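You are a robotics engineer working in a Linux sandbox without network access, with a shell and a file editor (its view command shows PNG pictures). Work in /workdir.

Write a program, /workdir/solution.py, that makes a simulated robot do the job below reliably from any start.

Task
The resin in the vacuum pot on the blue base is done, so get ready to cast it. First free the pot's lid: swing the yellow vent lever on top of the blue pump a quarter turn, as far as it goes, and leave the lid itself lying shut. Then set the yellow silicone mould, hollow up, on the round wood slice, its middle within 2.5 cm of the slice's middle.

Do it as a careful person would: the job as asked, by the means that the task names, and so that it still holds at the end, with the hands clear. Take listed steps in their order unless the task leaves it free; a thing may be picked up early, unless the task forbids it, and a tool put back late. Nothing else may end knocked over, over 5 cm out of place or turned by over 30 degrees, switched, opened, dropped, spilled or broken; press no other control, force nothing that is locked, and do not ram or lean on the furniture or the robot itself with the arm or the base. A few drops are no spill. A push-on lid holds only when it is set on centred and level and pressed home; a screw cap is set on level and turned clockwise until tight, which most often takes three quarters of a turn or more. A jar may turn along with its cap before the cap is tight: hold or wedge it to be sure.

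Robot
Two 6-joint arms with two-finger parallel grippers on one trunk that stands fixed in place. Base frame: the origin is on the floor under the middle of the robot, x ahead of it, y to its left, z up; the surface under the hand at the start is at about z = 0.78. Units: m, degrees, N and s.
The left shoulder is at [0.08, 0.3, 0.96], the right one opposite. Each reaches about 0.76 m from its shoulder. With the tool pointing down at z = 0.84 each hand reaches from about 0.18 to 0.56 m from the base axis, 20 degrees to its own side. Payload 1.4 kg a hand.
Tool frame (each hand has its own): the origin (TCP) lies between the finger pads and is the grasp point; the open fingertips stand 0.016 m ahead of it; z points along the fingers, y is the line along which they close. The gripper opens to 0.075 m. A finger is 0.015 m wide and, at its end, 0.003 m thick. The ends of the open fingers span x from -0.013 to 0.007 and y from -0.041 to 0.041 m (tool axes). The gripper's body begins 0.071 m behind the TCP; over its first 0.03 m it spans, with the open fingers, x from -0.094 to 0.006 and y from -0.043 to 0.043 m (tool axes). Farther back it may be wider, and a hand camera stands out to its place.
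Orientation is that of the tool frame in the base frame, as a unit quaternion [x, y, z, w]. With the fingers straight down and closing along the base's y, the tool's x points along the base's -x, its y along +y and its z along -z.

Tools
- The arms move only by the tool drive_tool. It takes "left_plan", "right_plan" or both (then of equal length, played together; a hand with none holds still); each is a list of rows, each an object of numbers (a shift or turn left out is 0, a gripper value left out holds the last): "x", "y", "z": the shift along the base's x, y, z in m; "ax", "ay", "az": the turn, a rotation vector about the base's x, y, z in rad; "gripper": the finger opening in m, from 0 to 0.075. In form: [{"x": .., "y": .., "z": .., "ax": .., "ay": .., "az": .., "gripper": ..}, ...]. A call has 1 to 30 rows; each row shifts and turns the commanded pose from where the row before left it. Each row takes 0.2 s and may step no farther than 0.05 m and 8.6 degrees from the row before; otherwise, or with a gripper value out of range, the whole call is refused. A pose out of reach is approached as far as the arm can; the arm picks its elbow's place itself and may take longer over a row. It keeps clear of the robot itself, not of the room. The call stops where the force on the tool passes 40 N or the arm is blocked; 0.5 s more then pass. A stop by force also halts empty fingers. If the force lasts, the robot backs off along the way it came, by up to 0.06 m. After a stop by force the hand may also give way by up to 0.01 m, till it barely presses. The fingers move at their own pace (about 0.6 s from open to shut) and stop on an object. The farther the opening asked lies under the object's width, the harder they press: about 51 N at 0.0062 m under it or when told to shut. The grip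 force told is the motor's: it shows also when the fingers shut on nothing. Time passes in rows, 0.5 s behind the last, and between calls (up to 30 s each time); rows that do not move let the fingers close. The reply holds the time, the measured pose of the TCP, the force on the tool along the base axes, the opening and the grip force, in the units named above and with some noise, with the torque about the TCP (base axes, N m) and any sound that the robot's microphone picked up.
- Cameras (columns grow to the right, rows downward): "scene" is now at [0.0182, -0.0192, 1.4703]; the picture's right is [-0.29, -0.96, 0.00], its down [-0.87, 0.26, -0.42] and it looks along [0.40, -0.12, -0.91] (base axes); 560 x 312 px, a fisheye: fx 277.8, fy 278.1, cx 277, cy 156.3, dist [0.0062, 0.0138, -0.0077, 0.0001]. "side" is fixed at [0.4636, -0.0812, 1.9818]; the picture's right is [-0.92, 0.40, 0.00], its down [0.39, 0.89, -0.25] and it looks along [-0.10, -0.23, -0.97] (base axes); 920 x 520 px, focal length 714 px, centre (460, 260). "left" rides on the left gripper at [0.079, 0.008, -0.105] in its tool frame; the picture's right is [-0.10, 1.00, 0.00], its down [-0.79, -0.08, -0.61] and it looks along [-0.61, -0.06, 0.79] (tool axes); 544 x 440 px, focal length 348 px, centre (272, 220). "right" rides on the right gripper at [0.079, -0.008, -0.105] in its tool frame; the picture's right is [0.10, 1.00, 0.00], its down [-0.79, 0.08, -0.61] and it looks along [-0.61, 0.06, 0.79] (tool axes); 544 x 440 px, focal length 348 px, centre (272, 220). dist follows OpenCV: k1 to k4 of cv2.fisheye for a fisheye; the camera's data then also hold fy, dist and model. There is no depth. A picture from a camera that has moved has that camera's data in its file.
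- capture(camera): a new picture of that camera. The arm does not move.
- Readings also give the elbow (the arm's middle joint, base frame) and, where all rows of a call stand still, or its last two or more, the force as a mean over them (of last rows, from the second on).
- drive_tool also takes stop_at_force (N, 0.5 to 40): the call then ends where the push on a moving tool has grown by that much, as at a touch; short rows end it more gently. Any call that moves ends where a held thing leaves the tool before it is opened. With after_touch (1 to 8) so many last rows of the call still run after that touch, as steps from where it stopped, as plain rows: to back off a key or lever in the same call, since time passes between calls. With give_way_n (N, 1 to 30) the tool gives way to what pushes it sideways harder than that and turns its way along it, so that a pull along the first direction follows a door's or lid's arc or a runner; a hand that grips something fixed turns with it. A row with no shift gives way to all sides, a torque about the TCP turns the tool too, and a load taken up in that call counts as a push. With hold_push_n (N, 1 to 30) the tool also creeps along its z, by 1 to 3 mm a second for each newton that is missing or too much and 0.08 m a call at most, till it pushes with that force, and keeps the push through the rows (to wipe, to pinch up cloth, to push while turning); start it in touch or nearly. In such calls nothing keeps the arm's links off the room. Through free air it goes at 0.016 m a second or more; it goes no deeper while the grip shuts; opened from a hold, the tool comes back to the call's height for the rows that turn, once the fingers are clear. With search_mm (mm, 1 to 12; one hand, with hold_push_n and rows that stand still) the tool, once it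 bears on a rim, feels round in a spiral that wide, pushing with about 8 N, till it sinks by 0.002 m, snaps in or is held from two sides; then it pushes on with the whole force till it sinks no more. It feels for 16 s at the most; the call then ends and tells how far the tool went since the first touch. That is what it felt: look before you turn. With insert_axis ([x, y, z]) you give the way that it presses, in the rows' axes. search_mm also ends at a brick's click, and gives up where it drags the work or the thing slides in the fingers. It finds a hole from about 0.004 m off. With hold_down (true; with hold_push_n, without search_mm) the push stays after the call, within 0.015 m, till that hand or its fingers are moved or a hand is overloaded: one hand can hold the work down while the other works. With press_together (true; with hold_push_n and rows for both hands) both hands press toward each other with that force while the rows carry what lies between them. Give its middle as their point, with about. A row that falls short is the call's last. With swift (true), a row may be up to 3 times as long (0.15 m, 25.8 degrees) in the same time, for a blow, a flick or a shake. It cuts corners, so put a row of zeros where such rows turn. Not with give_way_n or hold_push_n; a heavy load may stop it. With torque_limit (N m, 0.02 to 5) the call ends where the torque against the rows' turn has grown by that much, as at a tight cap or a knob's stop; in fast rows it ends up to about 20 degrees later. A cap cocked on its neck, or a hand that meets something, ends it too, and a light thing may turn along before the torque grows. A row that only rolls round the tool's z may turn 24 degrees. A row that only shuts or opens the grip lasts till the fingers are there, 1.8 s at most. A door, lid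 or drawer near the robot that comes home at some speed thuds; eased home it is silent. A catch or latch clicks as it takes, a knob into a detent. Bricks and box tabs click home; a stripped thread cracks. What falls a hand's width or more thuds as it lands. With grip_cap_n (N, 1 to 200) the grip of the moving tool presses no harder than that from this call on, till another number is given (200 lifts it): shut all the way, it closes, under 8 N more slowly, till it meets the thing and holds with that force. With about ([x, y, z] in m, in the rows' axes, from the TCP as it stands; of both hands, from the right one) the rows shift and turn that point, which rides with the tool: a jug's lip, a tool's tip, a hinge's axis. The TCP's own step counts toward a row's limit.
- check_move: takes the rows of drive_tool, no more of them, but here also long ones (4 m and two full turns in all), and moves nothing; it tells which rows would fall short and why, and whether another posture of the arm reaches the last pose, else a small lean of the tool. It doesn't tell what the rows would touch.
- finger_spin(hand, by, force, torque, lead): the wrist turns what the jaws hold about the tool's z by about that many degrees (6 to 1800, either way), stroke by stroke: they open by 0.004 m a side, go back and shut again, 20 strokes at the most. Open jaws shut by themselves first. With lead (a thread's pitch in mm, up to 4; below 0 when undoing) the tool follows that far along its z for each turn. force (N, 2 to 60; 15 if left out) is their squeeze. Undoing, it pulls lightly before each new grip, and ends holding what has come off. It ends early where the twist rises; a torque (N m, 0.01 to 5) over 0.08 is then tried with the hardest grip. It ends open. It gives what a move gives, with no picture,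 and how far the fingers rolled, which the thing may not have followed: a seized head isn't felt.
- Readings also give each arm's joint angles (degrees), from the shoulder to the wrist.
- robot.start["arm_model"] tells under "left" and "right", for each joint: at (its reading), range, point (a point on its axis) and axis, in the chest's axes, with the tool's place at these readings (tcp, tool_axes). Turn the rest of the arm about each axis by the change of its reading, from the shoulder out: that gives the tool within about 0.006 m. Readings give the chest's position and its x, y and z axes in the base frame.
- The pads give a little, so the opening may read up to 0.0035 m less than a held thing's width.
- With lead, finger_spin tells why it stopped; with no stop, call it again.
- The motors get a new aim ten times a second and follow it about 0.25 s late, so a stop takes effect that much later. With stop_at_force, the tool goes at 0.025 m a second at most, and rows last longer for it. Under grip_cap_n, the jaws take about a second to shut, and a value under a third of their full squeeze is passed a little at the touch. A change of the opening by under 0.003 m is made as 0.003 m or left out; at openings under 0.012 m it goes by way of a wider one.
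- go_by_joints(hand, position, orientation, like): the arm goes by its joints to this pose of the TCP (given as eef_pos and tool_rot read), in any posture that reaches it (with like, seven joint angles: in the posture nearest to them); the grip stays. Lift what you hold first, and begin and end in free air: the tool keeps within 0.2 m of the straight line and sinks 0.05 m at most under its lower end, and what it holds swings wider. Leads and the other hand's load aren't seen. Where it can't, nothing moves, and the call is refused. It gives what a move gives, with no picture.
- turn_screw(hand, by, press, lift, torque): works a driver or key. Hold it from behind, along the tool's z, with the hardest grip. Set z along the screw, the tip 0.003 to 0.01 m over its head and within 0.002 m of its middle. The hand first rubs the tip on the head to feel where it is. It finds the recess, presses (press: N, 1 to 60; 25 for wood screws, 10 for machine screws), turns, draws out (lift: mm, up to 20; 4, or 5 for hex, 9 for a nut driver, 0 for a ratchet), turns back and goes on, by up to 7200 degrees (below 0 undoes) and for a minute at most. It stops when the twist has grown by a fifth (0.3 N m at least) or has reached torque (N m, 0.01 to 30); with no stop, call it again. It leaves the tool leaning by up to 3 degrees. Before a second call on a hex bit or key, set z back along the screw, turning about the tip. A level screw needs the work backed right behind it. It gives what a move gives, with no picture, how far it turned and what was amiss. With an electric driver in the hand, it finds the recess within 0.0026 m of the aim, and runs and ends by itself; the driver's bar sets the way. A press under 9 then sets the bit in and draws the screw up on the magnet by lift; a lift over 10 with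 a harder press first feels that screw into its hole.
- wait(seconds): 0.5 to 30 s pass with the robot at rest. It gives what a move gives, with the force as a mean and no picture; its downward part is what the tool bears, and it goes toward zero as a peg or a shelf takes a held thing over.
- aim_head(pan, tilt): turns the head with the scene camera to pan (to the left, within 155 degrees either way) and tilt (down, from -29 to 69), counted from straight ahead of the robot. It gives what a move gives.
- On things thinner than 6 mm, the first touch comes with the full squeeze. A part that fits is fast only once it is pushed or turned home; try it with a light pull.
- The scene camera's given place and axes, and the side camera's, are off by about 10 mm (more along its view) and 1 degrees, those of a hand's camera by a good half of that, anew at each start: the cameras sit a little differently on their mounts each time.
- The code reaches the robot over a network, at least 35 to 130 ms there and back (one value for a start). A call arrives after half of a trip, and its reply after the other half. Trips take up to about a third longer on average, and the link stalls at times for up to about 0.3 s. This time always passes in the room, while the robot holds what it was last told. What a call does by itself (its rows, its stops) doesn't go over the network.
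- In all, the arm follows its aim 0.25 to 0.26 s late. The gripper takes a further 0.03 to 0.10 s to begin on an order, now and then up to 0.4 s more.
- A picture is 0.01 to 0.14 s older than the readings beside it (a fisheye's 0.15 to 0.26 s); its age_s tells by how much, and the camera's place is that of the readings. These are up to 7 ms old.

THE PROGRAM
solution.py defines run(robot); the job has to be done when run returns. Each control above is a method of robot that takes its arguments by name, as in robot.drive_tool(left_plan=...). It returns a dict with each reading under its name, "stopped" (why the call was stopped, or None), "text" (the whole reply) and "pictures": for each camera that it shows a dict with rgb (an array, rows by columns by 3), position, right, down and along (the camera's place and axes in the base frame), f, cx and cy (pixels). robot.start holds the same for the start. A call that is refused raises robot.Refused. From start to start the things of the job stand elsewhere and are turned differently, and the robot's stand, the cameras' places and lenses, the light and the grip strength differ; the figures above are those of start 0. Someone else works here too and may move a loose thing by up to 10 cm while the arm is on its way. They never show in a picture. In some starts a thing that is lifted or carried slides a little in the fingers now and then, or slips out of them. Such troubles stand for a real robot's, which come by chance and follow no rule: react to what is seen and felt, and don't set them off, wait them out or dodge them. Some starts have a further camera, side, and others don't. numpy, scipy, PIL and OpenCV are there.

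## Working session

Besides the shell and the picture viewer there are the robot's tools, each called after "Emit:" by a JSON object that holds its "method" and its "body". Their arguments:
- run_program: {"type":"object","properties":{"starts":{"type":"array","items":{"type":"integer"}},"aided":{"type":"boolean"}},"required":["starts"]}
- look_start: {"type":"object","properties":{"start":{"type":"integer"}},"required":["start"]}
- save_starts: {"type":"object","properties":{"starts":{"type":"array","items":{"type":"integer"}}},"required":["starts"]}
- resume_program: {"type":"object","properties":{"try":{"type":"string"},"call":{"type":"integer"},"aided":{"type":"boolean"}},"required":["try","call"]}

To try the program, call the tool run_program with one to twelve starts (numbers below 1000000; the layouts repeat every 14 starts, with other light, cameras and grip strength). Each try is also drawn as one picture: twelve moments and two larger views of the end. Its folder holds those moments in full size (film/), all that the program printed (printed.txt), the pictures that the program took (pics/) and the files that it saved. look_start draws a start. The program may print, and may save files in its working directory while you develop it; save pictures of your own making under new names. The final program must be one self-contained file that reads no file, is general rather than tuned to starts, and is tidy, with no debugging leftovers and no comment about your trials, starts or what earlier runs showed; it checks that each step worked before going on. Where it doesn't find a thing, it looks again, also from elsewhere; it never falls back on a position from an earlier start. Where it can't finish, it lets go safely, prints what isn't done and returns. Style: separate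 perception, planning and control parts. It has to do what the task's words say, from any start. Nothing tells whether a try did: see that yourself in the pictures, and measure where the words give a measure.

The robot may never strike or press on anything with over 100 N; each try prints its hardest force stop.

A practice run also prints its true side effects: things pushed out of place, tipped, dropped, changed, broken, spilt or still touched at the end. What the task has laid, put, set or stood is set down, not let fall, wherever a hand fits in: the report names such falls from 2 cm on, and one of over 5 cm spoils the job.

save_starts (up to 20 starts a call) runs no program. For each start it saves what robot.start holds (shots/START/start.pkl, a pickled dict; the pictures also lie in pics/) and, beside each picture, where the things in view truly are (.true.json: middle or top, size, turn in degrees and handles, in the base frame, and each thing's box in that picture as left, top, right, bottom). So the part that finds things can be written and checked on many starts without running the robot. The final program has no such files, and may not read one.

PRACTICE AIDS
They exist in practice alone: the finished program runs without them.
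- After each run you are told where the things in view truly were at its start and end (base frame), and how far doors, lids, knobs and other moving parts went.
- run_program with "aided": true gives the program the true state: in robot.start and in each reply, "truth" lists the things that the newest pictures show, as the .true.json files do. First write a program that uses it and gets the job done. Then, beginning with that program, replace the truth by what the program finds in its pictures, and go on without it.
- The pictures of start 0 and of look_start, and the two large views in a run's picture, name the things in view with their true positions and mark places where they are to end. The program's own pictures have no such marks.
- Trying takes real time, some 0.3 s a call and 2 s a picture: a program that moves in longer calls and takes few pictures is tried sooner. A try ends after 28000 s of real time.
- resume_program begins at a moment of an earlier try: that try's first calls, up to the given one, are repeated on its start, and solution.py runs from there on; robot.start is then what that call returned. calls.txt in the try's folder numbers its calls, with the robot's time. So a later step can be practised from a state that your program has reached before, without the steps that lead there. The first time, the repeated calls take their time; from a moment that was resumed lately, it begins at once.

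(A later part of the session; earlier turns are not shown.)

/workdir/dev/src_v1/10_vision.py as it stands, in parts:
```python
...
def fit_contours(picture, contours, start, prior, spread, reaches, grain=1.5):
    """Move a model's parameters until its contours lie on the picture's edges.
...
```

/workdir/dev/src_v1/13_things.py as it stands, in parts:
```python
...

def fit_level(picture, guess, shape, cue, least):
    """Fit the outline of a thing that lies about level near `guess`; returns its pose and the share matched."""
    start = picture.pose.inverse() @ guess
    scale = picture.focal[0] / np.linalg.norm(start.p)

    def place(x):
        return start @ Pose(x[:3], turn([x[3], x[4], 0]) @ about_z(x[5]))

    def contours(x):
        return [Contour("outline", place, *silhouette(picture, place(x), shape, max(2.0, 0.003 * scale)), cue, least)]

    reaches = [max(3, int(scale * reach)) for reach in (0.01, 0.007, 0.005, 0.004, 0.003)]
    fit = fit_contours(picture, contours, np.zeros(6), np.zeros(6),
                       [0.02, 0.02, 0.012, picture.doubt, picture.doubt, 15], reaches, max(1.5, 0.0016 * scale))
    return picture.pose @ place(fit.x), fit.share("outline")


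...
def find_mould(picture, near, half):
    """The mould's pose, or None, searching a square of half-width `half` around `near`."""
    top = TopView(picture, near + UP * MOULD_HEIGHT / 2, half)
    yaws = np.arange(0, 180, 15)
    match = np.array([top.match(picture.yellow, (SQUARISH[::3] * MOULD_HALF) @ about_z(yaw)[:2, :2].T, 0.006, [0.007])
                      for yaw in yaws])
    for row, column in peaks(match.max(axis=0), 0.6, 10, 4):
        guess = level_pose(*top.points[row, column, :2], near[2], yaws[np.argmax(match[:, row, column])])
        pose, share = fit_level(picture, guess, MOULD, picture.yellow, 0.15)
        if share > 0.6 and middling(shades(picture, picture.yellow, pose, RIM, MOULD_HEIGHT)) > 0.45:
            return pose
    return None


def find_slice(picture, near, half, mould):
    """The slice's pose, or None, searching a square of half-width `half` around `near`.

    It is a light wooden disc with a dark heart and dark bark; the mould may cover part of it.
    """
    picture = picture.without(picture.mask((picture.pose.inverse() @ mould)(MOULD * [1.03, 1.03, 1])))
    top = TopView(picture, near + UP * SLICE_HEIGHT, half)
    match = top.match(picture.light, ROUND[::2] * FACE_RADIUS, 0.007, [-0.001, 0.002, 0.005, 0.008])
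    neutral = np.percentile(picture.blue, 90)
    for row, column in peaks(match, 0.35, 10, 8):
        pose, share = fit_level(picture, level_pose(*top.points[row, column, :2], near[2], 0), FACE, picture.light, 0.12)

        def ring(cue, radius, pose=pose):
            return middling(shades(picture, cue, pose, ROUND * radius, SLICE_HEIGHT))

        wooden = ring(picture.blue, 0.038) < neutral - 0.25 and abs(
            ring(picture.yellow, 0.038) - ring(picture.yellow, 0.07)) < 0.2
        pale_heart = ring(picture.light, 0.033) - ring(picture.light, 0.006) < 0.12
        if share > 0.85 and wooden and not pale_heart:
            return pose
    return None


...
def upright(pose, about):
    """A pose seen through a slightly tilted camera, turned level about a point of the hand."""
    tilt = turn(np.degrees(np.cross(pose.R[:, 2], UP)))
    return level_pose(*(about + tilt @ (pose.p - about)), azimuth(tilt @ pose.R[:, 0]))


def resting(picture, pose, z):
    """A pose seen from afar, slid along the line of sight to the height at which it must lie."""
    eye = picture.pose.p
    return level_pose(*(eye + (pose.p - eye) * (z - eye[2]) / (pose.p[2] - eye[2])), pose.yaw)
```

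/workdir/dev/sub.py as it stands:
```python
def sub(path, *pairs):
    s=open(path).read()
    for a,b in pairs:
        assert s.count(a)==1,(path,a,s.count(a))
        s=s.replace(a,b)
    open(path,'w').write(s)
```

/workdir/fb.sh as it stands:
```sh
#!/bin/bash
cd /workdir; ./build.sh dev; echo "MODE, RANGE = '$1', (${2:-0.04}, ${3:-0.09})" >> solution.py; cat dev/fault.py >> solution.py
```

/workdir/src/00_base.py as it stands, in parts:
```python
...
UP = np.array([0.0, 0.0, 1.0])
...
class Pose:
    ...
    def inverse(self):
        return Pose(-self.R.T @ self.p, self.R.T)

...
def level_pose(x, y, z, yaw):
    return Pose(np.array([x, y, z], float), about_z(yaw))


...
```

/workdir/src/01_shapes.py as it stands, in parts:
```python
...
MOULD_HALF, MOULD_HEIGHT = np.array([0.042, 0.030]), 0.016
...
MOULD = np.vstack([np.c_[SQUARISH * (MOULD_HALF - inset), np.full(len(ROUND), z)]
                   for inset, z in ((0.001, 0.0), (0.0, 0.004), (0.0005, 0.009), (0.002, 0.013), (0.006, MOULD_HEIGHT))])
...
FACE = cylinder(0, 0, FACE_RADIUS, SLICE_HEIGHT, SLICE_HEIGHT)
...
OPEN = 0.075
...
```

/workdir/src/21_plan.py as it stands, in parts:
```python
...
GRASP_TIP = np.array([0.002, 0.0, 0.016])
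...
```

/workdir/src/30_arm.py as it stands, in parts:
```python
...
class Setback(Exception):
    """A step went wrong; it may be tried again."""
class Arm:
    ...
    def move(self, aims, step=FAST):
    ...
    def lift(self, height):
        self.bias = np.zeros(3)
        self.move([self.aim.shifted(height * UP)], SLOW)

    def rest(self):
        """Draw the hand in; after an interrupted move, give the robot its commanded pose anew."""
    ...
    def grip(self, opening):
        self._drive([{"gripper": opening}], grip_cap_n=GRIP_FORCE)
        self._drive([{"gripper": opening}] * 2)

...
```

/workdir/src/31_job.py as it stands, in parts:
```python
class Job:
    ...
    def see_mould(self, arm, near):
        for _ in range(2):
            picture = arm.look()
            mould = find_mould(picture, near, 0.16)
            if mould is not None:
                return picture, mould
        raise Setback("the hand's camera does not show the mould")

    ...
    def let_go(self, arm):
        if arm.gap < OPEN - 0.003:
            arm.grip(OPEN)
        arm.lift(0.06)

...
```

```bash
cd /workdir; cat src/20_arm.py src/21_plan.py
```

```text
# ---------------------------------------------------------------------------
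# Planning
# ---------------------------------------------------------------------------

class ArmModel:
    """Closed-form kinematics of one arm: base yaw, three pitch joints, wrist yaw, roll."""
    MOVING = [0, 1, 3, 4, 5, 6]
    LEAST_SLACK = 0.004

    def __init__(self, start, side):
        model = start["arm_model"][side]
        chest = Pose(np.array(start["chest position"]), np.array(start["chest axes"]).T)
        points, axes = chest(model["point"]), np.array(model["axis"]) @ chest.R.T
        tool = chest @ Pose(np.array(model["tcp"]), np.array(model["tool_axes"]).T)
        wrist = points[5] + axes[5] * np.dot(points[6] - points[5], axes[5])
        self.base = np.r_[points[0, :2], points[1, 2]]
        self.offset, self.upper, self.fore, self.link = np.linalg.norm(
            np.diff([self.base, points[1], points[3], points[4], wrist], axis=0), axis=1)
        self.wrist = tool.inverse()(wrist)
        angles, own_axes, _ = self._geometry(tool)
        self.sign = np.sign(np.sum(own_axes * axes[self.MOVING], axis=1))
        self.zero = np.array(model["at"])[self.MOVING] - self.sign * angles
        self.range = np.array(model["range"])[self.MOVING]

    def _geometry(self, tool):
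        """The joints' angles and axes for a tool pose, and the line from the shoulder to the last pitch joint."""
        wrist, (x, y, z) = tool(self.wrist), tool.R.T
        out = unit((wrist - self.base) * [1, 1, 0])
        side = np.array([-out[1], out[0], 0])
        ahead = unit(z - side * (z @ side))
        normal = out * -ahead[2] + UP * (ahead @ out)
        span = wrist - self.link * ahead - self.base - self.offset * out
        bend = np.arccos(np.clip((span @ span - self.upper ** 2 - self.fore ** 2) / (2 * self.upper * self.fore), -1, 1))
        dip = (np.arctan2(-span[2], span @ out)
               - np.arctan2(self.fore * np.sin(bend), self.upper + self.fore * np.cos(bend)))
        angles = [np.arctan2(out[1], out[0]), dip, bend, np.arctan2(-ahead[2], ahead @ out) - dip - bend,
                  np.arcsin(np.clip(z @ side, -1, 1)), np.arctan2(normal @ y, -normal @ x)]
        return np.degrees(angles), np.array([UP, side, side, side, normal, z]), span

    def solve(self, tool):
        """The joint angles for a tool pose, the reach to spare and the least angle left to a joint's end."""
        angles, _, span = self._geometry(tool)
        joints = wrap(self.zero + self.sign * angles)
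        margin = np.min(np.minimum(joints - self.range[:, 0], self.range[:, 1] - joints))
        return joints, self.upper + self.fore - np.linalg.norm(span), margin

    def within_reach(self, aim):
        """The same aim, drawn toward the shoulder as far as is needed to keep the elbow slightly bent."""
        span = self._geometry(aim.pose)[2]
        return aim.shifted(-unit(span) * max(np.linalg.norm(span) + self.LEAST_SLACK - self.upper - self.fore, 0))


@dataclass(frozen=True)
class Aim:
    """A goal for the tool: the TCP's place, and where the fingers point."""
    p: np.ndarray
    yaw: float
    pitch: float

    @classmethod
    def putting(cls, point, place, yaw, pitch):
        """The aim that puts a point of the tool at a place."""
        return cls(place - tool_axes(yaw, pitch) @ point, yaw, pitch)

    @classmethod
    def of(cls, tool):
        yaw = azimuth(tool.R[:, 1]) - 90
        return cls(tool.p, yaw, np.degrees(np.arctan2(-tool.R[2, 2], tool.R[:, 2] @ heading(yaw))))

    @property
    def pose(self):
        return Pose(self.p, tool_axes(self.yaw, self.pitch))

    def shifted(self, shift):
        return replace(self, p=self.p + shift)


def wrist_turn(model, aim):
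    """The tool's yaw counted from the direction in which the arm stretches."""
    return wrap(aim.yaw - azimuth(aim.p - model.base))


def line(model, start, end):
    """Aims along a straight move; the wrist turns the way that keeps it off its ends."""
    swing = wrap(azimuth(end.p - model.base) - azimuth(start.p - model.base))
    yaw = swing + wrist_turn(model, end) - wrist_turn(model, start)
    shares = np.linspace(0, 1, 2 + int(abs(yaw) / 45))[1:]
    return [Aim(start.p + s * (end.p - start.p), start.yaw + s * yaw, start.pitch + s * (end.pitch - start.pitch))
            for s in shares]


TUCK_RADIUS = 0.28


def tucked(model, bearing):
    """The hand drawn in, above all that stands on the table, on this side of its shoulder."""
    return Aim(model.base + TUCK_RADIUS * heading(bearing) + 0.05 * UP, bearing, 65.0)


def route(model, start, end):
    """A way that lifts the hand, draws it in, swings it round the shoulder and reaches out again."""
    bearing = azimuth(start.p - model.base)
    outward = np.linalg.norm((start.p - model.base)[:2]) - TUCK_RADIUS
    rise = np.clip(model.base[2] - start.p[2], 0, 0.05)
    lifted = start.shifted(UP * rise - heading(bearing) * np.clip(outward, 0, 0.03))
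    swing = wrap(azimuth(end.p - model.base) - bearing)
    arc = [tucked(model, bearing + s * swing) for s in np.linspace(0, 1, 2 + int(abs(swing) / 20))]
    return [lifted] + line(model, lifted, arc[0]) + arc[1:] + line(model, arc[-1], end)


# The lever is pushed round with the inner face of the open -y finger, which stays clear of the pot.
PUSH_TIP = np.array([0.0, -OPEN / 2, 0.016])
OVERLAP, STAND_OFF, OVERSHOOT = 0.012, 0.011, 0.01


@dataclass(frozen=True)
class Push:
    """How the hand stands for the lever: its yaw in the pump's frame and its pitch."""
    side: str
    yaw: float
    pitch: float

    def aim(self, pump, angle, gap, back=0.0):
        """The finger `gap` short of touching the lever at this angle, drawn back by `back`."""
        along, ahead = heading(-90 - angle), heading(-180 - angle)
        if angle + self.yaw < 90:
            tip = LEVER_REACH * along + OVERLAP * heading(self.yaw) - gap * heading(self.yaw + 90)
        else:
            tip = (LEVER_REACH - OVERLAP) * along - gap * ahead
        height = LEVER_Z + 0.001 - OVERLAP * np.sin(np.radians(self.pitch))
        tip = tip - LEVER_HALF_WIDTH * ahead - back * heading(self.yaw) + height * UP
        return Aim.putting(PUSH_TIP, pump(tip), pump.yaw + self.yaw, self.pitch)

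    def stroke(self, angle):
        """The angles and gaps from beside the lever to its stop; a finger square to the lever drags it by friction."""
        press = np.interp(self.yaw, (10, 40), (0.008, 0.004))
        return ([(angle, gap) for gap in np.arange(STAND_OFF, -0.002, -0.003)]
                + [(a, -press) for a in np.arange(LEVER_TRAVEL, angle, -6)[::-1]] + [(LEVER_TRAVEL, -OVERSHOOT)])

    def viewpoint(self, model, pump):
        """Above and before the lever, with the pump's top and front in the hand's camera."""
        place = self.aim(pump, 0, STAND_OFF, 0.06).p + 0.07 * UP
        inward = unit((model.base - place) * [1, 1, 0])
        aims = (Aim(place + step * inward, pump.yaw + self.yaw - 10, 40.0) for step in np.arange(0, 0.3, 0.005))
        return next((aim for aim in aims if model.solve(aim.pose)[1] > 0.015), None)


def plan_push(models, pump):
    """The hand and stance that reach the whole stroke, as much from the lever's side as can be."""
    def merit(push):
        ends = (push.aim(pump, 0, STAND_OFF), push.aim(pump, LEVER_TRAVEL, -OVERSHOOT))
        slack, margin = np.min([models[push.side].solve(aim.pose)[1:] for aim in ends], axis=0)
        if slack < -0.03 or margin < 3:
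            return -np.inf
        return np.sqrt(60 * push.yaw) + 0.3 * push.pitch - 1500 * max(0, 0.015 - slack) - 2 * max(0, 15 - margin)

    best = max(itertools.starmap(Push, itertools.product(models, range(2, 63, 2), range(-5, 31, 5))), key=merit)
    return best if np.isfinite(merit(best)) else None


# The mould is taken across its width, with the fingertips on what it lies on.
GRASP_TIP = np.array([0.002, 0.0, 0.016])
HOVER, ABOVE, CARRY, IN_HOLLOW = 0.09, 0.033, 0.018, 0.008
LEAST_COMFORT = -0.3


def clearance(tool, obstacles):
    """The least distance from the hand to the obstacles, each a frame with a box in it."""
    points = tool(HAND)
    distances = []
    for frame, (low, high) in obstacles:
        local = frame.inverse()(points)
        distances.append(np.linalg.norm(np.maximum(np.maximum(low - local, local - high), 0), axis=1).min())
    return min(distances)


def comfort(model, aim, obstacles):
    """How easily the arm holds an aim and hovers above it: 1 is at ease, 0 is tight."""
    rates = [1.0]
    for pose in (aim.pose, aim.shifted(HOVER * UP).pose):
        _, slack, margin = model.solve(pose)
        rates += [slack / 0.05, (margin - 3) / 17, (clearance(pose, obstacles) - 0.01) / 0.03]
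    return min(rates)


def plan_put(model, held, place, start, obstacles):
    """The aim that sets the tool point `held` at a place, tilted as at `start`, and its merit."""
    def merit(aim):
        return comfort(model, aim, obstacles) - abs(wrap(aim.yaw - start.yaw)) / 600

    best = max((Aim.putting(held, place, start.yaw + yaw, start.pitch) for yaw in range(0, 360, 10)), key=merit)
    return best, merit(best)


def side_steps(model, aim, obstacles):
    """Aims beside this one from which the hand's camera sees past what the hand holds, the easiest first."""
    aims = [aim.shifted(0.06 * heading(aim.yaw + side)) for side in (65, -65, 0)]
    rated = sorted(((comfort(model, step, obstacles), step) for step in aims), key=lambda pair: -pair[0])
    return [step for ease, step in rated if ease > LEAST_COMFORT]


@dataclass(frozen=True)
class Stance:
    """How a hand stands over the mould: about at this yaw, turned by `twist` against the mould."""
    side: str
    yaw: float
    pitch: float
    twist: float = 0.0

    def aim(self, mould, height=0.0):
        yaw = self.yaw + wrap(mould.yaw + self.twist - self.yaw, 180)
        return Aim.putting(GRASP_TIP, mould.p + height * UP, yaw, self.pitch)


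def lies_on(mould, disc):
    return offset(mould, disc) < FACE_RADIUS - 0.004


def gap_to_slice(mould, disc, half):
    """The room between the slice and a rectangle of these half-lengths about the mould's middle."""
    return np.linalg.norm(np.maximum(np.abs(mould.inverse()(disc.p)[:2]) - half, 0)) - SLICE_RADIUS


def leans_on(mould, disc):
    return not lies_on(mould, disc) and gap_to_slice(mould, disc, MOULD_HALF - 0.015) < 0.009


def plan_pick(models, mould, disc, obstacles):
    """The stance for taking the mould such that the same hand can set it on the slice, or None."""
    fingers_fit = lies_on(mould, disc) or gap_to_slice(mould, disc, [0.01, OPEN / 2]) > 0.006
    if leans_on(mould, disc) or not fingers_fit:
        return None
    options, place = [], disc.p + SLICE_HEIGHT * UP
    for side, flip, pitch in itertools.product(models, (0, 180), range(55, 121, 5)):
        stance = Stance(side, mould.yaw + flip, pitch)
        ease = comfort(models[side], stance.aim(mould), obstacles[side])
        if ease > LEAST_COMFORT:
            ease = min(ease, plan_put(models[side], GRASP_TIP, place, stance.aim(mould), obstacles[side])[1])
            stretch = np.linalg.norm(mould.p - models[side].base) + np.linalg.norm(place - models[side].base)
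            if ease > LEAST_COMFORT:
                options.append((min(ease, 0.6) - abs(pitch - 85) / 100 - stretch / 2, stance))
    return max(options, key=lambda option: option[0])[1] if options else None


def plan_drag(models, mould, disc, obstacles):
    """The stance and shift for drawing the mould to the nearest spot near the slice where it can be taken, or None."""
    def merit(stance, spot):
        ease = min(comfort(models[stance.side], stance.aim(end), obstacles[stance.side]) for end in (mould, spot))
        return min(ease, 0.6) - abs(stance.pitch - 85) / 100

    stances = [Stance(side, mould.yaw + twist, pitch, twist)
               for side, twist, pitch in itertools.product(models, range(0, 360, 30), range(65, 116, 10))]
    for swing in (0, 15, -15, 30, -30, 45, -45, 60, -60):
        spot = Pose(disc.p + 0.11 * heading(azimuth(mould.p - disc.p) + swing), mould.R)
        if offset(spot, mould) > 0.02 and plan_pick(models, spot, disc, obstacles):
            stance = max(stances, key=lambda stance, spot=spot: merit(stance, spot))
            if merit(stance, spot) > LEAST_COMFORT:
                return stance, (spot.p - mould.p) * [1, 1, 0] - leans_on(mould, disc) * SLICE_HEIGHT / 2 * UP
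    return None
```

```bash
cd /workdir; cat src/30_arm.py src/31_job.py
```

```text
# ---------------------------------------------------------------------------
# Control
# ---------------------------------------------------------------------------

FAST, SLOW, GENTLE = 0.03, 0.01, 0.004  # metres a row
GRIP_FORCE = 25
MOST_BIAS = 0.03


class Setback(Exception):
    """A step went wrong; it may be tried again."""


class Arm:
    """One arm with its gripper and camera.

    The joints are soft, so the arm is sent to its aim plus a `bias` that `settle` learns.
    """

    def __init__(self, robot, side):
        self.robot, self.side = robot, side
        self.model = ArmModel(robot.start, side)
        self._read(robot.start)
        self.command, self.bias, self.interrupted = self.pose, np.zeros(3), False
        self.home = self.aim = Aim.of(self.pose)
        self.nominal = Picture(robot.start["pictures"][side]).pose.inverse() @ self.pose
        self.tool, self.tool_quality = self.nominal, 0.0

    def _read(self, reply):
        rotation = Rotation.from_quat(reply[f"{self.side}_tool_rot"]).as_matrix()
        self.pose = Pose(np.array(reply[f"{self.side}_eef_pos"], float), rotation)
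        self.gap, self.joints = reply[f"{self.side}_finger_gap"], list(reply[f"{self.side}_joint angles"])

    def _drive(self, rows, **options):
        for done in range(0, len(rows), 30):
            try:
                reply = self.robot.drive_tool(**{f"{self.side}_plan": rows[done:done + 30]}, **options)
                self._read(reply)
                stopped = reply["stopped"] or "out of reach" in reply["text"] and "the pose is out of its reach"
            except self.robot.Refused as refusal:
                stopped = str(refusal)
            if stopped:
                self.command, self.aim, self.bias = self.pose, Aim.of(self.pose), np.zeros(3)
                self.interrupted = True
                raise Setback(f"the {self.side} arm was stopped: {stopped}")

    def move(self, aims, step=FAST):
        rows = []
        for aim in map(self.model.within_reach, aims):
            goal = self.model.within_reach(aim.shifted(self.bias)).pose
            shift, rotation = goal.p - self.command.p, turn_between(self.command.R, goal.R)
            count = int(np.ceil(max(np.linalg.norm(shift) / step, np.linalg.norm(rotation) / (200 * step), 1)))
            values = (np.r_[shift, np.radians(rotation)] / count).tolist()
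            rows += [dict(zip(("x", "y", "z", "ax", "ay", "az"), values))] * count
            self.command, self.aim = goal, aim
        self._drive(rows)

    def travel(self, aim):
        self.bias = np.zeros(3)
        self.move(route(self.model, self.aim, aim))

    def lift(self, height):
        self.bias = np.zeros(3)
        self.move([self.aim.shifted(height * UP)], SLOW)

    def rest(self):
        """Draw the hand in; after an interrupted move, give the robot its commanded pose anew."""
        self.travel(tucked(self.model, azimuth(self.home.p - self.model.base)))
        if self.interrupted:
            self.interrupted = False
            with contextlib.suppress(self.robot.Refused):
                self._read(self.robot.go_by_joints(
                    hand=self.side, position=self.command.p.tolist(),
                    orientation=Rotation.from_matrix(self.command.R).as_quat().tolist(), like=self.joints))

    def miss(self, point):
        """How far a point of the tool is from where the aim wants it."""
        return self.aim.pose(point) - self.pose(point)

    def settle(self, point, tolerance=0.002, effort=0.03):
        """Work against friction and sag until a point of the tool is in place.

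        The bias changes by `effort` at most, which limits the force where something is in the way.
        """
        low, high = np.maximum(self.bias - effort, -MOST_BIAS), np.minimum(self.bias + effort, MOST_BIAS)
        before = np.full(3, np.inf)
        for _ in range(8):
            miss = self.miss(point)
            stuck = np.abs(miss - before) < 0.0007
            nudge = np.sign(miss) * np.clip(np.abs(miss), 0.005 * stuck, 0.012) * (np.abs(miss) > tolerance * 0.7)
            goal = self.model.within_reach(self.aim.shifted(np.clip(self.bias + nudge, low, high)))
            if np.all(np.abs(miss) < tolerance) or np.linalg.norm(goal.p - self.command.p) < 0.001:
                return
            self.bias, before = goal.p - self.aim.p, miss
            self.move([self.aim], SLOW)

    def grip(self, opening):
        self._drive([{"gripper": opening}], grip_cap_n=GRIP_FORCE)
        self._drive([{"gripper": opening}] * 2)

    def wait(self, seconds):
        self._read(self.robot.wait(seconds=seconds))

    def look(self):
        """A picture whose camera is placed as the fingers in it show, so that it agrees with the arm's readings."""
        self.wait(0.5)
        picture = Picture(self.robot.capture(camera=self.side)["pictures"][self.side])
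        if self.gap > OPEN - 0.001 and self.tool_quality < 0.85:
            tool, quality = locate_tool(picture, self.nominal)
            if quality > self.tool_quality:
                self.tool, self.tool_quality = tool, quality
        picture.pose = picture.pose @ self.nominal @ self.tool.inverse()
        picture.hidden, picture.doubt = gripper_mask(picture, self.tool, self.gap), 3.0
        return picture


class Job:
    """The two steps, each tried until it is seen to have worked."""
    HEAD_VIEWS = ((0, 55), (-45, 50), (45, 50), (0, 69), (-90, 50), (90, 50))
    WORK_AREA = (np.array([0.3, 0.0, TABLE_Z]), 0.7)
    CENTRED = 0.016

    def __init__(self, robot):
        self.robot = robot
        self.arms = {side: Arm(robot, side) for side in ("left", "right")}
        self.models = {side: arm.model for side, arm in self.arms.items()}
        self.chest = Pose(np.array(robot.start["chest position"]), np.array(robot.start["chest axes"]).T)
        self.pump = None
        self.last_pusher = None
        self.last_seen = None
        self.failed_picks = 0

    # Looking from afar

    def head_picture(self, pan, tilt):
        self.robot.aim_head(pan=float(pan), tilt=float(tilt))
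        self.robot.wait(seconds=0.5)
        return Picture(self.robot.capture(camera="scene")["pictures"]["scene"])

    def far_pictures(self):
        """Pictures of the room from all sides; at last with the arms drawn out of the way."""
        for arms_aside in (False, True):
            if arms_aside:
                for side, bearing in (("left", 75), ("right", -75)):
                    self.arms[side].travel(tucked(self.models[side], bearing))
            for pan, tilt in self.HEAD_VIEWS:
                yield self.head_picture(pan, tilt)
            if "side" in self.robot.start["pictures"]:
                yield Picture(self.robot.capture(camera="side")["pictures"]["side"])

    def search(self, name, find):
        found = first(map(find, self.far_pictures()))
        if found is None:
            raise Setback(f"{name} could not be found")
        return found

    # Step one: the lever

    def see_pump(self, arm, guess):
        """The pump and the lever's angle as the hand's camera shows them from the viewpoint."""
        for _ in range(2):
            found = fit_pump_close(arm.look(), arm.pose(PUSH_TIP), guess, LEVER_ANGLES, 0.025)
            if found is not None:
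                return found
        raise Setback("the hand's camera does not show the pump clearly")

    def line_up(self, arm, push, seen, angle):
        """Bring the finger in beside the lever's back, a little low, and return the pump's pose as found on the way.

        Close views show little of the pump, so each is fitted from what was `seen` at the viewpoint.
        """
        def aim(back):
            return push.aim(pump, angle, STAND_OFF, back).shifted(-0.006 * UP * (back == 0))

        def off(goal):
            return np.linalg.norm((goal.pose(PUSH_TIP) - arm.pose(PUSH_TIP)) * [1, 1, 0.5])

        pump = upright(seen, arm.pose(PUSH_TIP))
        for back, tolerance in ((0.05, 0.02), (0.025, 0.006), (0.0, 0.003)):
            for _ in range(3):
                arm.move([aim(back)], SLOW if back > 0.03 else GENTLE)
                arm.settle(PUSH_TIP, max(0.002, tolerance / 2))
                found = fit_pump_close(arm.look(), arm.pose(PUSH_TIP), seen, [angle], 0.008)
                if found is not None:
                    pump = upright(found[0], arm.pose(PUSH_TIP))
                if off(arm.model.within_reach(aim(back))) < tolerance:
                    break
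        if off(aim(0)) > OVERLAP:
            raise Setback("the finger does not get to the lever")
        return pump

    def push_lever(self, arm, push, pump, angle):
        """Push the lever round in short steps, since the hand dips where the stretched arm turns back."""
        for reached, gap in push.stroke(angle):
            arm.move([push.aim(pump, reached, gap)], GENTLE)
            arm.settle(PUSH_TIP, np.array([0.004, 0.004, 0.005]), 0.015)
            caught_under = gap < 0 and arm.miss(PUSH_TIP)[2] > 0.014
            if caught_under:
                break
        arm.bias *= UP
        arm.move([push.aim(pump, reached, STAND_OFF)], GENTLE)

    def swing_lever(self):
        self.pump = self.search("the pump", lambda picture: first(find_pump(picture, angle) for angle in LEVER_ANGLES))
        fresh = {side: model for side, model in self.models.items() if side != self.last_pusher}
        push = plan_push(fresh, self.pump) or plan_push(self.models, self.pump)
        viewpoint = push and push.viewpoint(self.models[push.side], self.pump)
        if viewpoint is None:
            raise Setback("the lever is out of reach")
        arm, self.last_pusher = self.arms[push.side], push.side
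        try:
            arm.travel(viewpoint)
            seen, before = self.pump, -np.inf
            for _ in range(4):
                seen, angle = self.see_pump(arm, seen)
                at_stop = before > LEVER_TRAVEL - 8 and abs(angle - before) < 1.5
                if angle > LEVER_TRAVEL - 2.5 or at_stop:
                    return
                before = angle
                push = plan_push({arm.side: arm.model}, upright(seen, arm.pose(PUSH_TIP))) or push
                try:
                    self.push_lever(arm, push, self.line_up(arm, push, seen, angle), angle)
                finally:
                    arm.move([arm.aim.shifted(-0.06 * heading(arm.aim.yaw))], SLOW)
                    arm.bias = np.zeros(3)
                    arm.move([viewpoint], SLOW * 1.5)
            raise Setback("the lever does not go all the way")
        finally:
            arm.rest()

    # Step two: the mould

    def obstacles(self, side):
        other = next(arm for arm in self.arms.values() if arm.side != side)
        return ([(self.chest, box) for box in TRUNK_BOXES]
                + [(self.pump, box) for box in (BODY_BOX, POT_BOX, PLINTH_BOX)]
                + [(other.pose, (HAND.min(axis=0) - [0.03, 0.03, 0.15], HAND.max(axis=0) + 0.03))])

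    def survey(self):
        """The mould's and the slice's poses, both from one distant picture."""
        def find_both(picture):
            mould = find_mould(picture, *self.WORK_AREA)
            disc = mould and find_slice(picture, *self.WORK_AREA, mould)
            if disc is None:
                return None
            disc, raised = resting(picture, disc, TABLE_Z), resting(picture, mould, TABLE_Z + SLICE_HEIGHT)
            return (raised if lies_on(raised, disc) else resting(picture, mould, TABLE_Z)), disc

        return self.search("the mould and the slice", find_both)

    def see_mould(self, arm, near):
        for _ in range(2):
            picture = arm.look()
            mould = find_mould(picture, near, 0.16)
            if mould is not None:
                return picture, mould
        raise Setback("the hand's camera does not show the mould")

    def over_mould(self, arm, stance, mould, slack):
        """Whether the fingers stand over the mould's middle, to within `slack` across it."""
        along, across, _ = np.abs(mould.inverse()(arm.pose(GRASP_TIP)))
        return along < 0.01 and across < slack and abs(wrap(stance.aim(mould).yaw - arm.aim.yaw)) < 10

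    def hover(self, arm, stance, mould, disc):
        """Bring the open fingers to just above the mould, correcting by the hand's camera; returns its pose."""
        obstacles = self.obstacles(arm.side)
        least = np.clip(comfort(arm.model, stance.aim(mould), obstacles) - 0.6, LEAST_COMFORT - 0.1, 0)
        for looks in range(6):
            picture, seen = self.see_mould(arm, mould.p)
            mould = upright(seen, arm.pose(GRASP_TIP))
            if looks == 0 and not shows_hollow(picture, seen):
                raise Setback("the mould does not lie hollow up")
            if comfort(arm.model, stance.aim(mould), obstacles) < least:
                self.last_seen = mould, disc
                raise Setback("the mould lies where the hand must stand differently")
            if looks > 0 and self.over_mould(arm, stance, mould, 0.004):
                return mould
            arm.move([stance.aim(mould, ABOVE)], SLOW)
            arm.settle(GRASP_TIP)
        raise Setback("the fingers do not get over the mould")

    def pick(self, arm, stance, mould, disc):
        """Come down round the mould until the fingertips touch what it lies on, and take it."""
        for _ in range(3):
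            mould = self.hover(arm, stance, mould, disc)
            for most_above in (0.005, 0.009):
                arm.move([stance.aim(mould)], GENTLE)
                arm.settle(GRASP_TIP, np.array([0.006, 0.006, 0.002]), 0.008)
                mould = upright(self.see_mould(arm, mould.p)[1], arm.pose(GRASP_TIP))
                if not self.over_mould(arm, stance, mould, 0.006):
                    break
                if (arm.pose(GRASP_TIP) - mould.p)[2] < most_above:
                    arm.grip(0.0)
                    if not 0.04 < arm.gap < 0.068:
                        raise Setback("the fingers did not take the mould")
                    return
            arm.lift(0.06)
        raise Setback("the fingers do not get round the mould")

    def drag(self, stance, mould, disc, shift):
        """Draw the mould over the table by a shift, with the shut fingers in its hollow."""
        arm = self.arms[stance.side]
        try:
            arm.travel(stance.aim(mould, HOVER))
            mould = self.hover(arm, stance, mould, disc)
            arm.grip(0.0)
            arm.move([stance.aim(mould, IN_HOLLOW)], GENTLE)
            arm.settle(GRASP_TIP, 0.003, 0.006)
            arm.move([arm.aim.shifted(shift + 0.012 * heading(azimuth(shift)))], GENTLE)
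            arm.move([arm.aim.shifted(-0.008 * heading(azimuth(shift)))], GENTLE)
        finally:
            arm.lift(0.06)
            arm.grip(OPEN)
            arm.rest()

    def look_past_mould(self, arm, held, top):
        """The tool point under the held mould's middle, and the middle of the slice's face if it shows."""
        picture, mould = self.see_mould(arm, arm.pose(held))
        held = arm.pose.inverse()(mould.p)
        if np.linalg.norm(held - GRASP_TIP) > 0.04 or arm.gap < 0.04:
            raise Setback("the mould has slipped from the fingers")
        disc = find_slice(picture, top - SLICE_HEIGHT * UP, 0.16, mould)
        return held, disc and upright(disc, mould.p).p + SLICE_HEIGHT * UP

    def look_from_aside(self, arm, held, top):
        """Take the mould out of the camera's way to find the slice."""
        for aim in side_steps(arm.model, arm.aim, self.obstacles(arm.side)):
            arm.move([aim], SLOW)
            arm.settle(held, 0.003)
            seen = self.look_past_mould(arm, held, top)[1]
            if seen is not None:
                return seen
        raise Setback("the slice is not where it was")

    def carry(self, arm, top):
        """Carry the mould low to over the slice, which the hand's camera finds there.

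        Returns the tool point under the mould's middle and the middle of the slice's face.
        """
        held, sighted = GRASP_TIP, False
        for _ in range(6):
            goal, merit = plan_put(arm.model, held, top + CARRY * UP, arm.aim, self.obstacles(arm.side))
            if merit < LEAST_COMFORT:
                raise Setback("the slice lies where this hand cannot reach it")
            arm.move(line(arm.model, arm.aim, goal), SLOW)
            arm.settle(held, 0.003)
            held, seen = self.look_past_mould(arm, held, top)
            if seen is not None:
                top = seen
            elif not sighted:
                top = self.look_from_aside(arm, held, top)
            sighted = True
            if np.linalg.norm((top - arm.pose(held))[:2]) < 0.006:
                return held, top
        raise Setback("the mould could not be lined up with the slice")

    def put(self, arm, disc, lift):
        """Lift the mould by `lift`, set it on the slice, or else back where it was taken."""
        taken = arm.aim
        try:
            arm.move([taken.shifted((lift + CARRY) * UP)], GENTLE)
            arm.settle(GRASP_TIP, 0.004)
            if arm.miss(GRASP_TIP)[2] > CARRY / 2:
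                raise Setback("the hand does not lift the mould high enough")
            held, top = self.carry(arm, np.r_[disc.p[:2], taken.pose(GRASP_TIP)[2] + lift])
        except Setback:
            arm.wait(1.5)
            if arm.gap > 0.04:
                arm.move(line(arm.model, arm.aim, taken.shifted((lift + CARRY) * UP)) + [taken], SLOW)
            raise
        arm.move([Aim.putting(held, top, arm.aim.yaw, arm.aim.pitch)], GENTLE)
        arm.settle(held, 0.003, 0.006)
        return top

    def let_go(self, arm):
        if arm.gap < OPEN - 0.003:
            arm.grip(OPEN)
        arm.lift(0.06)

    def inspect(self, arm, top):
        """The mould and the slice as the hand's camera shows them from above."""
        picture, mould = self.see_mould(arm, top)
        if not shows_hollow(picture, mould):
            raise Setback("the mould does not lie hollow up")
        disc = find_slice(picture, top - SLICE_HEIGHT * UP, 0.16, mould)
        return disc and (upright(mould, mould.p), upright(disc, mould.p))

    def transfer(self, stance, mould, disc):
        """Take the mould, set it on the slice and look at the two."""
        arm = self.arms[stance.side]
        try:
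            arm.travel(stance.aim(mould, HOVER))
            try:
                self.failed_picks += 1
                self.pick(arm, stance, mould, disc)
                self.failed_picks = 0
                top = self.put(arm, disc, 0.0 if lies_on(mould, disc) else SLICE_HEIGHT)
            finally:
                self.let_go(arm)
            self.last_seen = self.inspect(arm, top)
        finally:
            arm.rest()

    def set_mould(self):
        (mould, disc), self.last_seen = self.last_seen or self.survey(), None
        if offset(mould, disc) < self.CENTRED:
            return
        obstacles = {side: self.obstacles(side) for side in self.arms}
        stance = plan_pick(self.models, mould, disc, obstacles)
        hemmed_in = stance is None or self.failed_picks >= 2
        drag = hemmed_in and not lies_on(mould, disc) and plan_drag(self.models, mould, disc, obstacles)
        if drag:
            self.failed_picks = 0
            self.drag(drag[0], mould, disc, drag[1])
            raise Setback("the mould first had to be drawn to where a hand can take it")
        if stance is None:
            raise Setback("no hand reaches both the mould and the slice")
        self.transfer(stance, mould, disc)
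        if self.last_seen is None or offset(*self.last_seen) > self.CENTRED:
            raise Setback("the mould is not seen to lie centred on the slice")


def attempt(step, tries):
    """Whether a step worked within so many tries."""
    for _ in range(tries):
        try:
            step()
            return True
        except Setback as setback:
            print(f"Setback: {setback}.")
    return False


def run(robot):
    job = Job(robot)
    if not attempt(job.swing_lever, 4):
        print("Not done: the vent lever is not at its stop, and the mould is not on the slice.")
    elif not attempt(job.set_mould, 9):
        print("Not done: the pot is vented, but the mould is not seen to lie centred on the slice.")
    else:
        print("Done: the pot is vented and the mould lies on the slice.")
```

```bash
cd /workdir; cat dev/fault.py; cat dev/debug.py; cat dev/t_tilt.py; cat dev/rs.py; cat dev/lib.py; cat dev/sub.py; ls runs
```

```text
# ---- development fault injection ----
_rng = np.random.default_rng(); _F = dict(done=False)
def _skip(s): s.pump = s.search("the pump", lambda picture: find_pump(picture, 0))
Job.swing_lever = _skip
if MODE == 'any': MODE = str(_rng.choice(['slice', 'mould']))
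if MODE == 'drop':
    _carry = Job.carry
    def _c(s, arm, top):
        if not _F['done']:
            _F['done'] = True
            held, top = _carry(s, arm, top); d = _rng.uniform(*RANGE)
            back = unit((_F['from'] - top) * [1, 1, 0])
            arm.move([arm.aim.shifted(d * back)], SLOW); arm.settle(held)
            arm.grip(0.066); arm.wait(1); log('FAULT drop', round(d * 1000), _tr()); arm.grip(0.0)
        return _carry(s, arm, top)
    Job.carry = _c
    _put = Job.put
    def _p(s, arm, disc, lift): _F['from'] = arm.pose.p; return _put(s, arm, disc, lift)
    Job.put = _p
else:
    _survey = Job.survey
    def _s(s):
        mould, disc = _survey(s)
        while not _F['done']:
            shift = _rng.uniform(0.06, 0.1) * heading(_rng.uniform(0, 360))
            m, d = (mould.shifted(shift), disc) if MODE == 'mould' else (mould, disc.shifted(shift))
            if offset(m, d) > 0.1 and min(m.p[0], d.p[0]) > 0.22:
                _F['done'] = True; log('FAULT', MODE, shift * 1000); return m, d
        return mould, disc
    Job.survey = _s

# ---- development logging ----
import builtins, traceback
np.set_printoptions(precision=1, suppress=True, linewidth=170)
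_LOG = open('log.txt', 'w'); _N = [0]; _T = {}; _SAVE = []
def log(*a): builtins.print(f'[{_N[0]}]', *a, file=_LOG, flush=True)
def print(*a): builtins.print(*a); log('PRINT', *a)
class _Spy:
    def __init__(s, r): s._r = r; s.start = r.start; s.Refused = r.Refused; s.note(r.start)
    def note(s, r):
        for t in r.get('truth', []) or []: _T[t['name']] = t
    def __getattr__(s, name):
        f = getattr(s._r, name)
        def g(*a, **k):
            r = f(*a, **k); _N[0] += 1; s.note(r); _T['clock'] = r.get('clock', _T.get('clock'))
            for sd in ('left', 'right'):
                if sd + '_ft_force' in r: _T[sd] = np.array(r[sd + '_ft_force']); _T[sd + 'q'] = np.array(r[sd + '_joint angles'])
            if r.get('stopped'): log('STOP', r['stopped'])
            if name == 'drive_tool' and ('short' in r['text'] or 'sound' in r['text'] or 'heard' in r['text']): log('TEXT', [l for l in r['text'].split('\n') if 'short' in l or 'sound' in l or 'heard' in l])
            return r
        return g
def _fmt(r):
    if isinstance(r, Pose): return f'{r.p * 1000} yaw {r.yaw:.1f} up {np.degrees(r.R[:2, 2])}'
    if isinstance(r, tuple): return ' ; '.join(map(_fmt, r))
    if isinstance(r, Aim): return f'Aim {r.p * 1000} {r.yaw:.0f} {r.pitch:.0f}'
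    return f'{r:.3f}' if isinstance(r, float) else str(r)
def _watch(name, keep=False):
    f = globals()[name]
    def g(*a, **k):
        if keep:
            import pickle
            p = a[0]; _SAVE.append((_N[0], name, p.pose.p, p.pose.R, p.doubt, np.packbits(p.hidden), [(x.p, x.R) if isinstance(x, Pose) else x for x in a[1:]], dict(_T))); pickle.dump(_SAVE, open('calls.pkl', 'wb'))
        r = f(*a, **k); log(name, _fmt(r)); return r
    globals()[name] = g
for _n in ('find_pump', 'fit_pump_close', 'find_mould', 'find_slice', 'shows_hollow'): _watch(_n, True)
for _n in ('plan_push', 'plan_drag'): _watch(_n)
_transfer = Job.transfer
def _tf(s, stance, mould, disc): log('plan_pick', stance.side, ';', _fmt(stance.aim(mould)), f'comfort {comfort(s.models[stance.side], stance.aim(mould), s.obstacles(stance.side)):.2f}'); return _transfer(s, stance, mould, disc)
Job.transfer = _tf
def _method(cls, name, after):
    f = getattr(cls, name)
    def g(s, *a, **k):
        r = f(s, *a, **k); after(s, a, r); return r
    setattr(cls, name, g)
def _tr():
    m = _T.get('yellow silicone mould', {}); v = _T.get('vent valve', {})
    return f"t={_T.get('clock')} lever {v.get('now')} mould {m.get('centre')} {m.get('yaw')} tilt {m.get('tilt')}"
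_method(Arm, 'settle', lambda s, a, r: log('  settled miss', s.miss(a[0]) * 1000, 'bias', s.bias * 1000, 'F', _T.get(s.side), 'lever', _T.get('vent valve', {}).get('now')))
_method(Arm, 'grip', lambda s, a, r: log('  grip', a, s.gap, 'F', _T.get(s.side)))
_method(Arm, 'move', lambda s, a, r: len(a[0]) > 8 and log('  moved', len(a[0]), 'miss', s.miss(np.zeros(3)) * 1000, 'F', _T.get(s.side), _tr()))
_method(Arm, 'look', lambda s, a, r: log('look', s.side, 'tip', s.pose([0, 0, 0.016]) * 1000, f'q{s.tool_quality:.2f}', _tr()))
_method(Job, 'line_up', lambda s, a, r: log('  tip in pump', r.inverse()(a[0].pose(PUSH_TIP)) * 1000))
_method(Job, 'see_mould', lambda s, a, r: log('  tip in mould', upright(r[1], a[0].pose(GRASP_TIP)).inverse()(a[0].pose(GRASP_TIP)) * 1000))
def _joints(s, a, r):
    q = _T[s.side + 'q'][ArmModel.MOVING]; c, slack, _ = s.model.solve(s.command)
    log('    J', s.side, 'q', q, 'e', q - c, f'slack {slack * 1000:.0f}', 'miss', s.miss(PUSH_TIP) * 1000, 'bias', s.bias * 1000, 'lev', _T.get('vent valve', {}).get('now'))
_method(Arm, 'move', _joints)
_run = run
def run(robot):
    try: _run(_Spy(robot))
    except Exception: log(traceback.format_exc()); raise
    log('END', _tr())
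from lib import *
ims=[]
for run in sys.argv[1:]:
    for n,name,pic,args,T,f in calls(run,['find_mould']):
        m=T['yellow silicone mould']
        if pic.doubt==3 and m['tilt']>8:
            near,half=args
            top = TopView(pic, near + UP * MOULD_HEIGHT / 2, half); yaws = np.arange(0, 180, 15)
            match = np.array([top.match(pic.yellow, (SQUARISH[::3] * MOULD_HALF) @ about_z(yaw)[:2, :2].T, 0.006, [0.007]) for yaw in yaws])
            row,column=peaks(match.max(axis=0), 0.1, 10, 4)[0]
            guess = level_pose(*top.points[row, column, :2], near[2], yaws[np.argmax(match[:, row, column])])
            out=[]
            for doubt in (3,15):
                pic.doubt=doubt; pose,share=fit_level(pic,guess,MOULD,pic.yellow,0.15); out.append(f'{doubt}: share {share:.2f} tilt {np.degrees(pose.R[:2,2]).round(0)} p {(pose((0,0,.008))*1000).round(0)}')
            print(run,n,m['centre'],m['tilt'],f'peak {match.max():.2f}',*out)
            if len(ims)<12 and (n<62): ims.append(draw(pic,pose,[MOULD],f'{run} {n}'))
montage(ims,4,sc=.6)
"""Compact summary of run logs."""
import sys,re,numpy as np
for run in sys.argv[1:]:
    L=open(f'{run}/log.txt').read().split('\n')
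    num=lambda s:np.array([float(x) for x in re.findall(r'-?\d+\.?\d*',s)])
    ev=[];stroke=[];lever=True;F=0
    for l in L:
        if 'plan_pick' in l: lever=False; ev.append('PICK'+l.split(']')[-1])
        m=re.search(r'settled miss \[(.*?)\] bias \[(.*?)\] F \[(.*?)\] lever (\S+)',l)
        if m:
            F=max(F,np.linalg.norm(num(m[3])))
            if lever and m[4]!='None' and 0<float(m[4])<90: stroke.append(num(m[1]))
        if 'fit_pump_close' in l: ev.append('p-' if 'None' in l else 'p'+l.split(';')[-1].strip().split('.')[0])
        if 'find_pump' in l: ev.append('P-' if 'None' in l else 'P')
        if 'find_mould' in l: ev.append('m-' if 'None' in l else 'm')
        if 'find_slice' in l: ev.append('s-' if 'None' in l else 's')
        if 'grip (' in l: ev.append('G'+l.split(')')[1].split()[0])
        if 'plan_drag' in l: ev.append('DRAG'+('-' if 'None' in l else l.split(';')[-1]))
        if 'FAULT' in l or ' END ' in l: ev.append('<'+l[:130]+'>')
        if 'STOP' in l or 'TEXT' in l or 'Setback' in l or 'Traceback' in l or 'Not done' in l: ev.append('<'+l[:130]+'>')
    S=np.array(stroke) if stroke else np.zeros((1,3))
    print(run.split('/')[-1],f'F{F:.0f} dz{S[:,2].min():.0f}..{S[:,2].max():.0f} dxy{np.linalg.norm(S[:,:2],axis=1).max():.0f}',*ev)
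import glob,json,pickle,sys,time
for _f in sorted(glob.glob('/workdir/src/*.py')): exec(compile(open(_f).read(),_f,'exec'))
np.set_printoptions(precision=3,suppress=True,linewidth=170)
def load(path):
    d=json.load(open(path+'.json')); d['rgb']=cv2.imread(path+'.png')[:,:,::-1]; return Picture(d)
def nominal(side):
    s=1 if side=='left' else -1
    C=Rotation.from_matrix(np.array([[-.098*s,.9952,0],[-.7874,-.0776*s,-.6116],[-.6086,-.06*s,.7912]]).T).as_matrix()
    return Pose(np.array([.079,.008*s,-.1055]),C).inverse()
def canvas(pic,g=0.7): return np.ascontiguousarray(((pic.rgb/255)**g*255).astype(np.uint8)[:,:,::-1])
def dots(im,uv,col=(0,255,0)):
    for u,v in np.round(uv).astype(int):
        if 0<=u<im.shape[1] and 0<=v<im.shape[0]: im[v,u]=col; im[min(v+1,im.shape[0]-1),u]=col
def montage(ims,cols,out='/workdir/dev/m0.png',sc=1):
    h=max(i.shape[0] for i in ims);w=max(i.shape[1] for i in ims);rows=-(-len(ims)//cols); M=np.zeros((rows*h,cols*w,3),np.uint8)
    for k,i in enumerate(ims): M[k//cols*h:k//cols*h+i.shape[0],k%cols*w:k%cols*w+i.shape[1]]=i
    cv2.imwrite(out,cv2.resize(M,None,fx=sc,fy=sc,interpolation=cv2.INTER_AREA))
def truth(s):
    t={}
    for f in sorted(glob.glob(f'/workdir/shots/{s}/pics/*.true.json')):
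        for th in json.load(open(f))['things']: t[th['name']]=th
    v=t['vent valve']; m=t['yellow silicone mould']; w=t['large wood slice face']
    d=np.array(v['handles'][0])-v['pivot']; h=round((azimuth(d)+90)/45)*45
    return dict(pump=level_pose(*v['pivot'][:2],.78,h),mould=level_pose(*m['centre'][:2],.78,m['yaw']+90),slice=level_pose(*w['top'][:2],.78,0))
def ortho(pic,frame,half,step,z=0):
    g=np.arange(-half,half,step); X,Y=np.meshgrid(g,-g); P=np.stack([X,Y,0*X+z],-1)
    return sample(pic.rgb,pic.project(frame(P)))
import os,re
def calls(run,names=None):
    """Replay records: (index, name, picture, args, truth, file)."""
    recs=pickle.load(open(f'/workdir/runs/{run}/calls.pkl','rb'))
    files=[f[:-5] for f in sorted(glob.glob(f'/workdir/runs/{run}/pics/*.json')) if 'true' not in f and not os.path.basename(f).startswith('000')]
    lines=[l for l in open(f'/workdir/runs/{run}/calls.txt')]
    order=sorted({r[0] for r in recs})
    P=[np.array(json.load(open(f+'.json'))['position']) for f in files]
    k=-1;last=None
    for n,name,p,R,doubt,hid,args,T in recs:
        if n!=last:
            k+=1;last=n
            while np.linalg.norm(P[k]-p)>0.03: k+=1
        if names and name not in names: continue
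        pic=load(files[k]); pic.pose=Pose(p,R); pic.doubt=doubt; pic.hidden=np.unpackbits(hid)[:pic.light.size].reshape(pic.light.shape)>0
        yield n,name,pic,[Pose(*a) if isinstance(a,tuple) and len(a)==2 and np.shape(a[1])==(3,3) else a for a in args],T,files[k]
def draw(pic,pose=None,clouds=(),label=''):
    im=canvas(pic,0.8); e=cv2.morphologyEx(pic.hidden.astype(np.uint8),cv2.MORPH_GRADIENT,np.ones((2,2)))>0; im[e]=(0,0,255)
    if pose is not None:
        for c in clouds:
            v=pic.pose.inverse()@pose; dots(im,pic.project(v(silhouette(pic,v,c,3)[0])))
    cv2.putText(im,label,(3,14),0,.5,(0,255,255)); return im
def sub(path, *pairs):
    s=open(path).read()
    for a,b in pairs:
        assert s.count(a)==1,(path,a,s.count(a))
        s=s.replace(a,b)
    open(path,'w').write(s)
002_start3
003_start9
004_start0
004_start1
004_start10
004_start3
005_start1
005_start10
005_start3
006_start1
006_start3
007_start1
007_start15
008_start1
008_start12
011_start0
011_start1
011_start3
012_start0
012_start1
012_start10
012_start3
013_start11
013_start12
013_start13
013_start15
013_start2
013_start3
013_start4
013_start5
013_start6
013_start7
013_start8
013_start9
014_start15
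014_start4
015_start12
015_start16
015_start17
015_start18
015_start22
015_start25
015_start26
015_start29
016_start26
016_start32
016_start40
016_start43
017_start12
017_start3
018_start12
018_start4
019_start44
019_start45
019_start46
019_start47
019_start48
019_start49
019_start50
019_start51
019_start52
019_start53
019_start54
019_start55
020_start52
021_start0
021_start1
021_start10
021_start11
021_start12
021_start13
021_start3
021_start7
```

```bash
cd /workdir; cat > /tmp/e1.py <<'EOF'
import sys; sys.path.insert(0,'dev')
from sub import sub
sub('src/13_things.py',
('''def fit_level(picture, guess, shape, cue, least):
    """Fit the outline of a thing that lies about level near `guess`; returns its pose and the share matched."""
    start = picture.pose.inverse() @ guess
    scale = picture.focal[0] / np.linalg.norm(start.p)
''','''def fit_outline(picture, guess, shape, cue, least, lean=0.0):
    """Fit the outline of a thing near `guess` that is level to within `lean`; returns its pose and the share matched."""
    start = picture.pose.inverse() @ guess
    scale = picture.focal[0] / np.linalg.norm(start.p)
    tilt = max(picture.doubt, lean)
'''),
('''    fit = fit_contours(picture, contours, np.zeros(6), np.zeros(6),
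                       [0.02, 0.02, 0.012, picture.doubt, picture.doubt, 15], reaches, max(1.5, 0.0016 * scale))
''','''    fit = fit_contours(picture, contours, np.zeros(6), np.zeros(6), [0.02, 0.02, 0.012, tilt, tilt, 15],
                       reaches, max(1.5, 0.0016 * scale))
'''),
('''        pose, share = fit_level(picture, guess, MOULD, picture.yellow, 0.15)
        if share > 0.6 and''','''        level, leaning = (fit_outline(picture, guess, MOULD, picture.yellow, 0.15, lean) for lean in (0, 15))
        pose, share = leaning if leaning[1] > max(0.85, level[1] + 0.15) else level
        if share > 0.6 and'''),
('''        pose, share = fit_level(picture, level_pose(*top.points[row, column, :2], near[2], 0), FACE, picture.light, 0.12)
''','''        guess = level_pose(*top.points[row, column, :2], near[2], 0)
        pose, share = fit_outline(picture, guess, FACE, picture.light, 0.12)
'''),
('''def resting(picture, pose, z):''','''def level_mould(pose, about):
    """Like `upright`, but a mould that leans more than a camera can is turned level about its own middle."""
    leans = pose.R[2, 2] < np.cos(np.radians(11))
    return upright(pose, pose(MOULD_HEIGHT / 2 * UP) if leans else about)


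def resting(picture, pose, z):'''))
sub('src/31_job.py',
('mould = upright(seen, arm.pose(GRASP_TIP))','mould = level_mould(seen, arm.pose(GRASP_TIP))'),
('mould = upright(self.see_mould(arm, mould.p)[1], arm.pose(GRASP_TIP))','mould = level_mould(self.see_mould(arm, mould.p)[1], arm.pose(GRASP_TIP))'),
('''        picture, mould = self.see_mould(arm, arm.pose(held))
        held = arm.pose.inverse()(mould.p)
        if np.linalg.norm(held - GRASP_TIP) > 0.04 or arm.gap < 0.04:
            raise Setback("the mould has slipped from the fingers")
''','''        if not arm.holds:
            raise Setback("the mould has slipped from the fingers")
        picture, mould = self.see_mould(arm, arm.pose(held))
        held = arm.pose.inverse()(mould.p)
        if np.linalg.norm(held - GRASP_TIP) > 0.04:
            raise Setback("the mould has slid too far in the fingers")
'''),
('''                    if not 0.04 < arm.gap < 0.068:
''','''                    if not arm.holds:
'''),
('''            if arm.gap > 0.04:
                arm.move(line''','''            if arm.holds:
                arm.move(line'''),
('''        if arm.gap < OPEN - 0.003:
            arm.grip(OPEN)
        arm.lift(0.06)
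''','''        """Open the fingers and lift them; fingers that hold nothing are lifted first, so that they push nothing."""
        if arm.gap < HELD_GAP[0]:
            arm.lift(0.06)
            arm.grip(OPEN)
        else:
            arm.grip(OPEN)
            arm.lift(0.06)
'''),
('''            arm.lift(0.06)
            arm.grip(OPEN)
            arm.rest()

    def look_past''','''            self.let_go(arm)
            arm.rest()

    def look_past'''))
sub('src/30_arm.py',
('''GRIP_FORCE = 25
''','''GRIP_FORCE, HELD_GAP = 25, (0.04, 0.068)
'''),
('''    def _drive(self, rows, **options):''','''    @property
    def holds(self):
        """Whether the fingers stand as they do round the mould."""
        return HELD_GAP[0] < self.gap < HELD_GAP[1]

    def _drive(self, rows, **options):'''))
EOF
python /tmp/e1.py; sed -i 's/fit_level/fit_outline/' dev/*.py; ./fb.sh drop 0.04 0.075
```

```text
1379 solution.py
```

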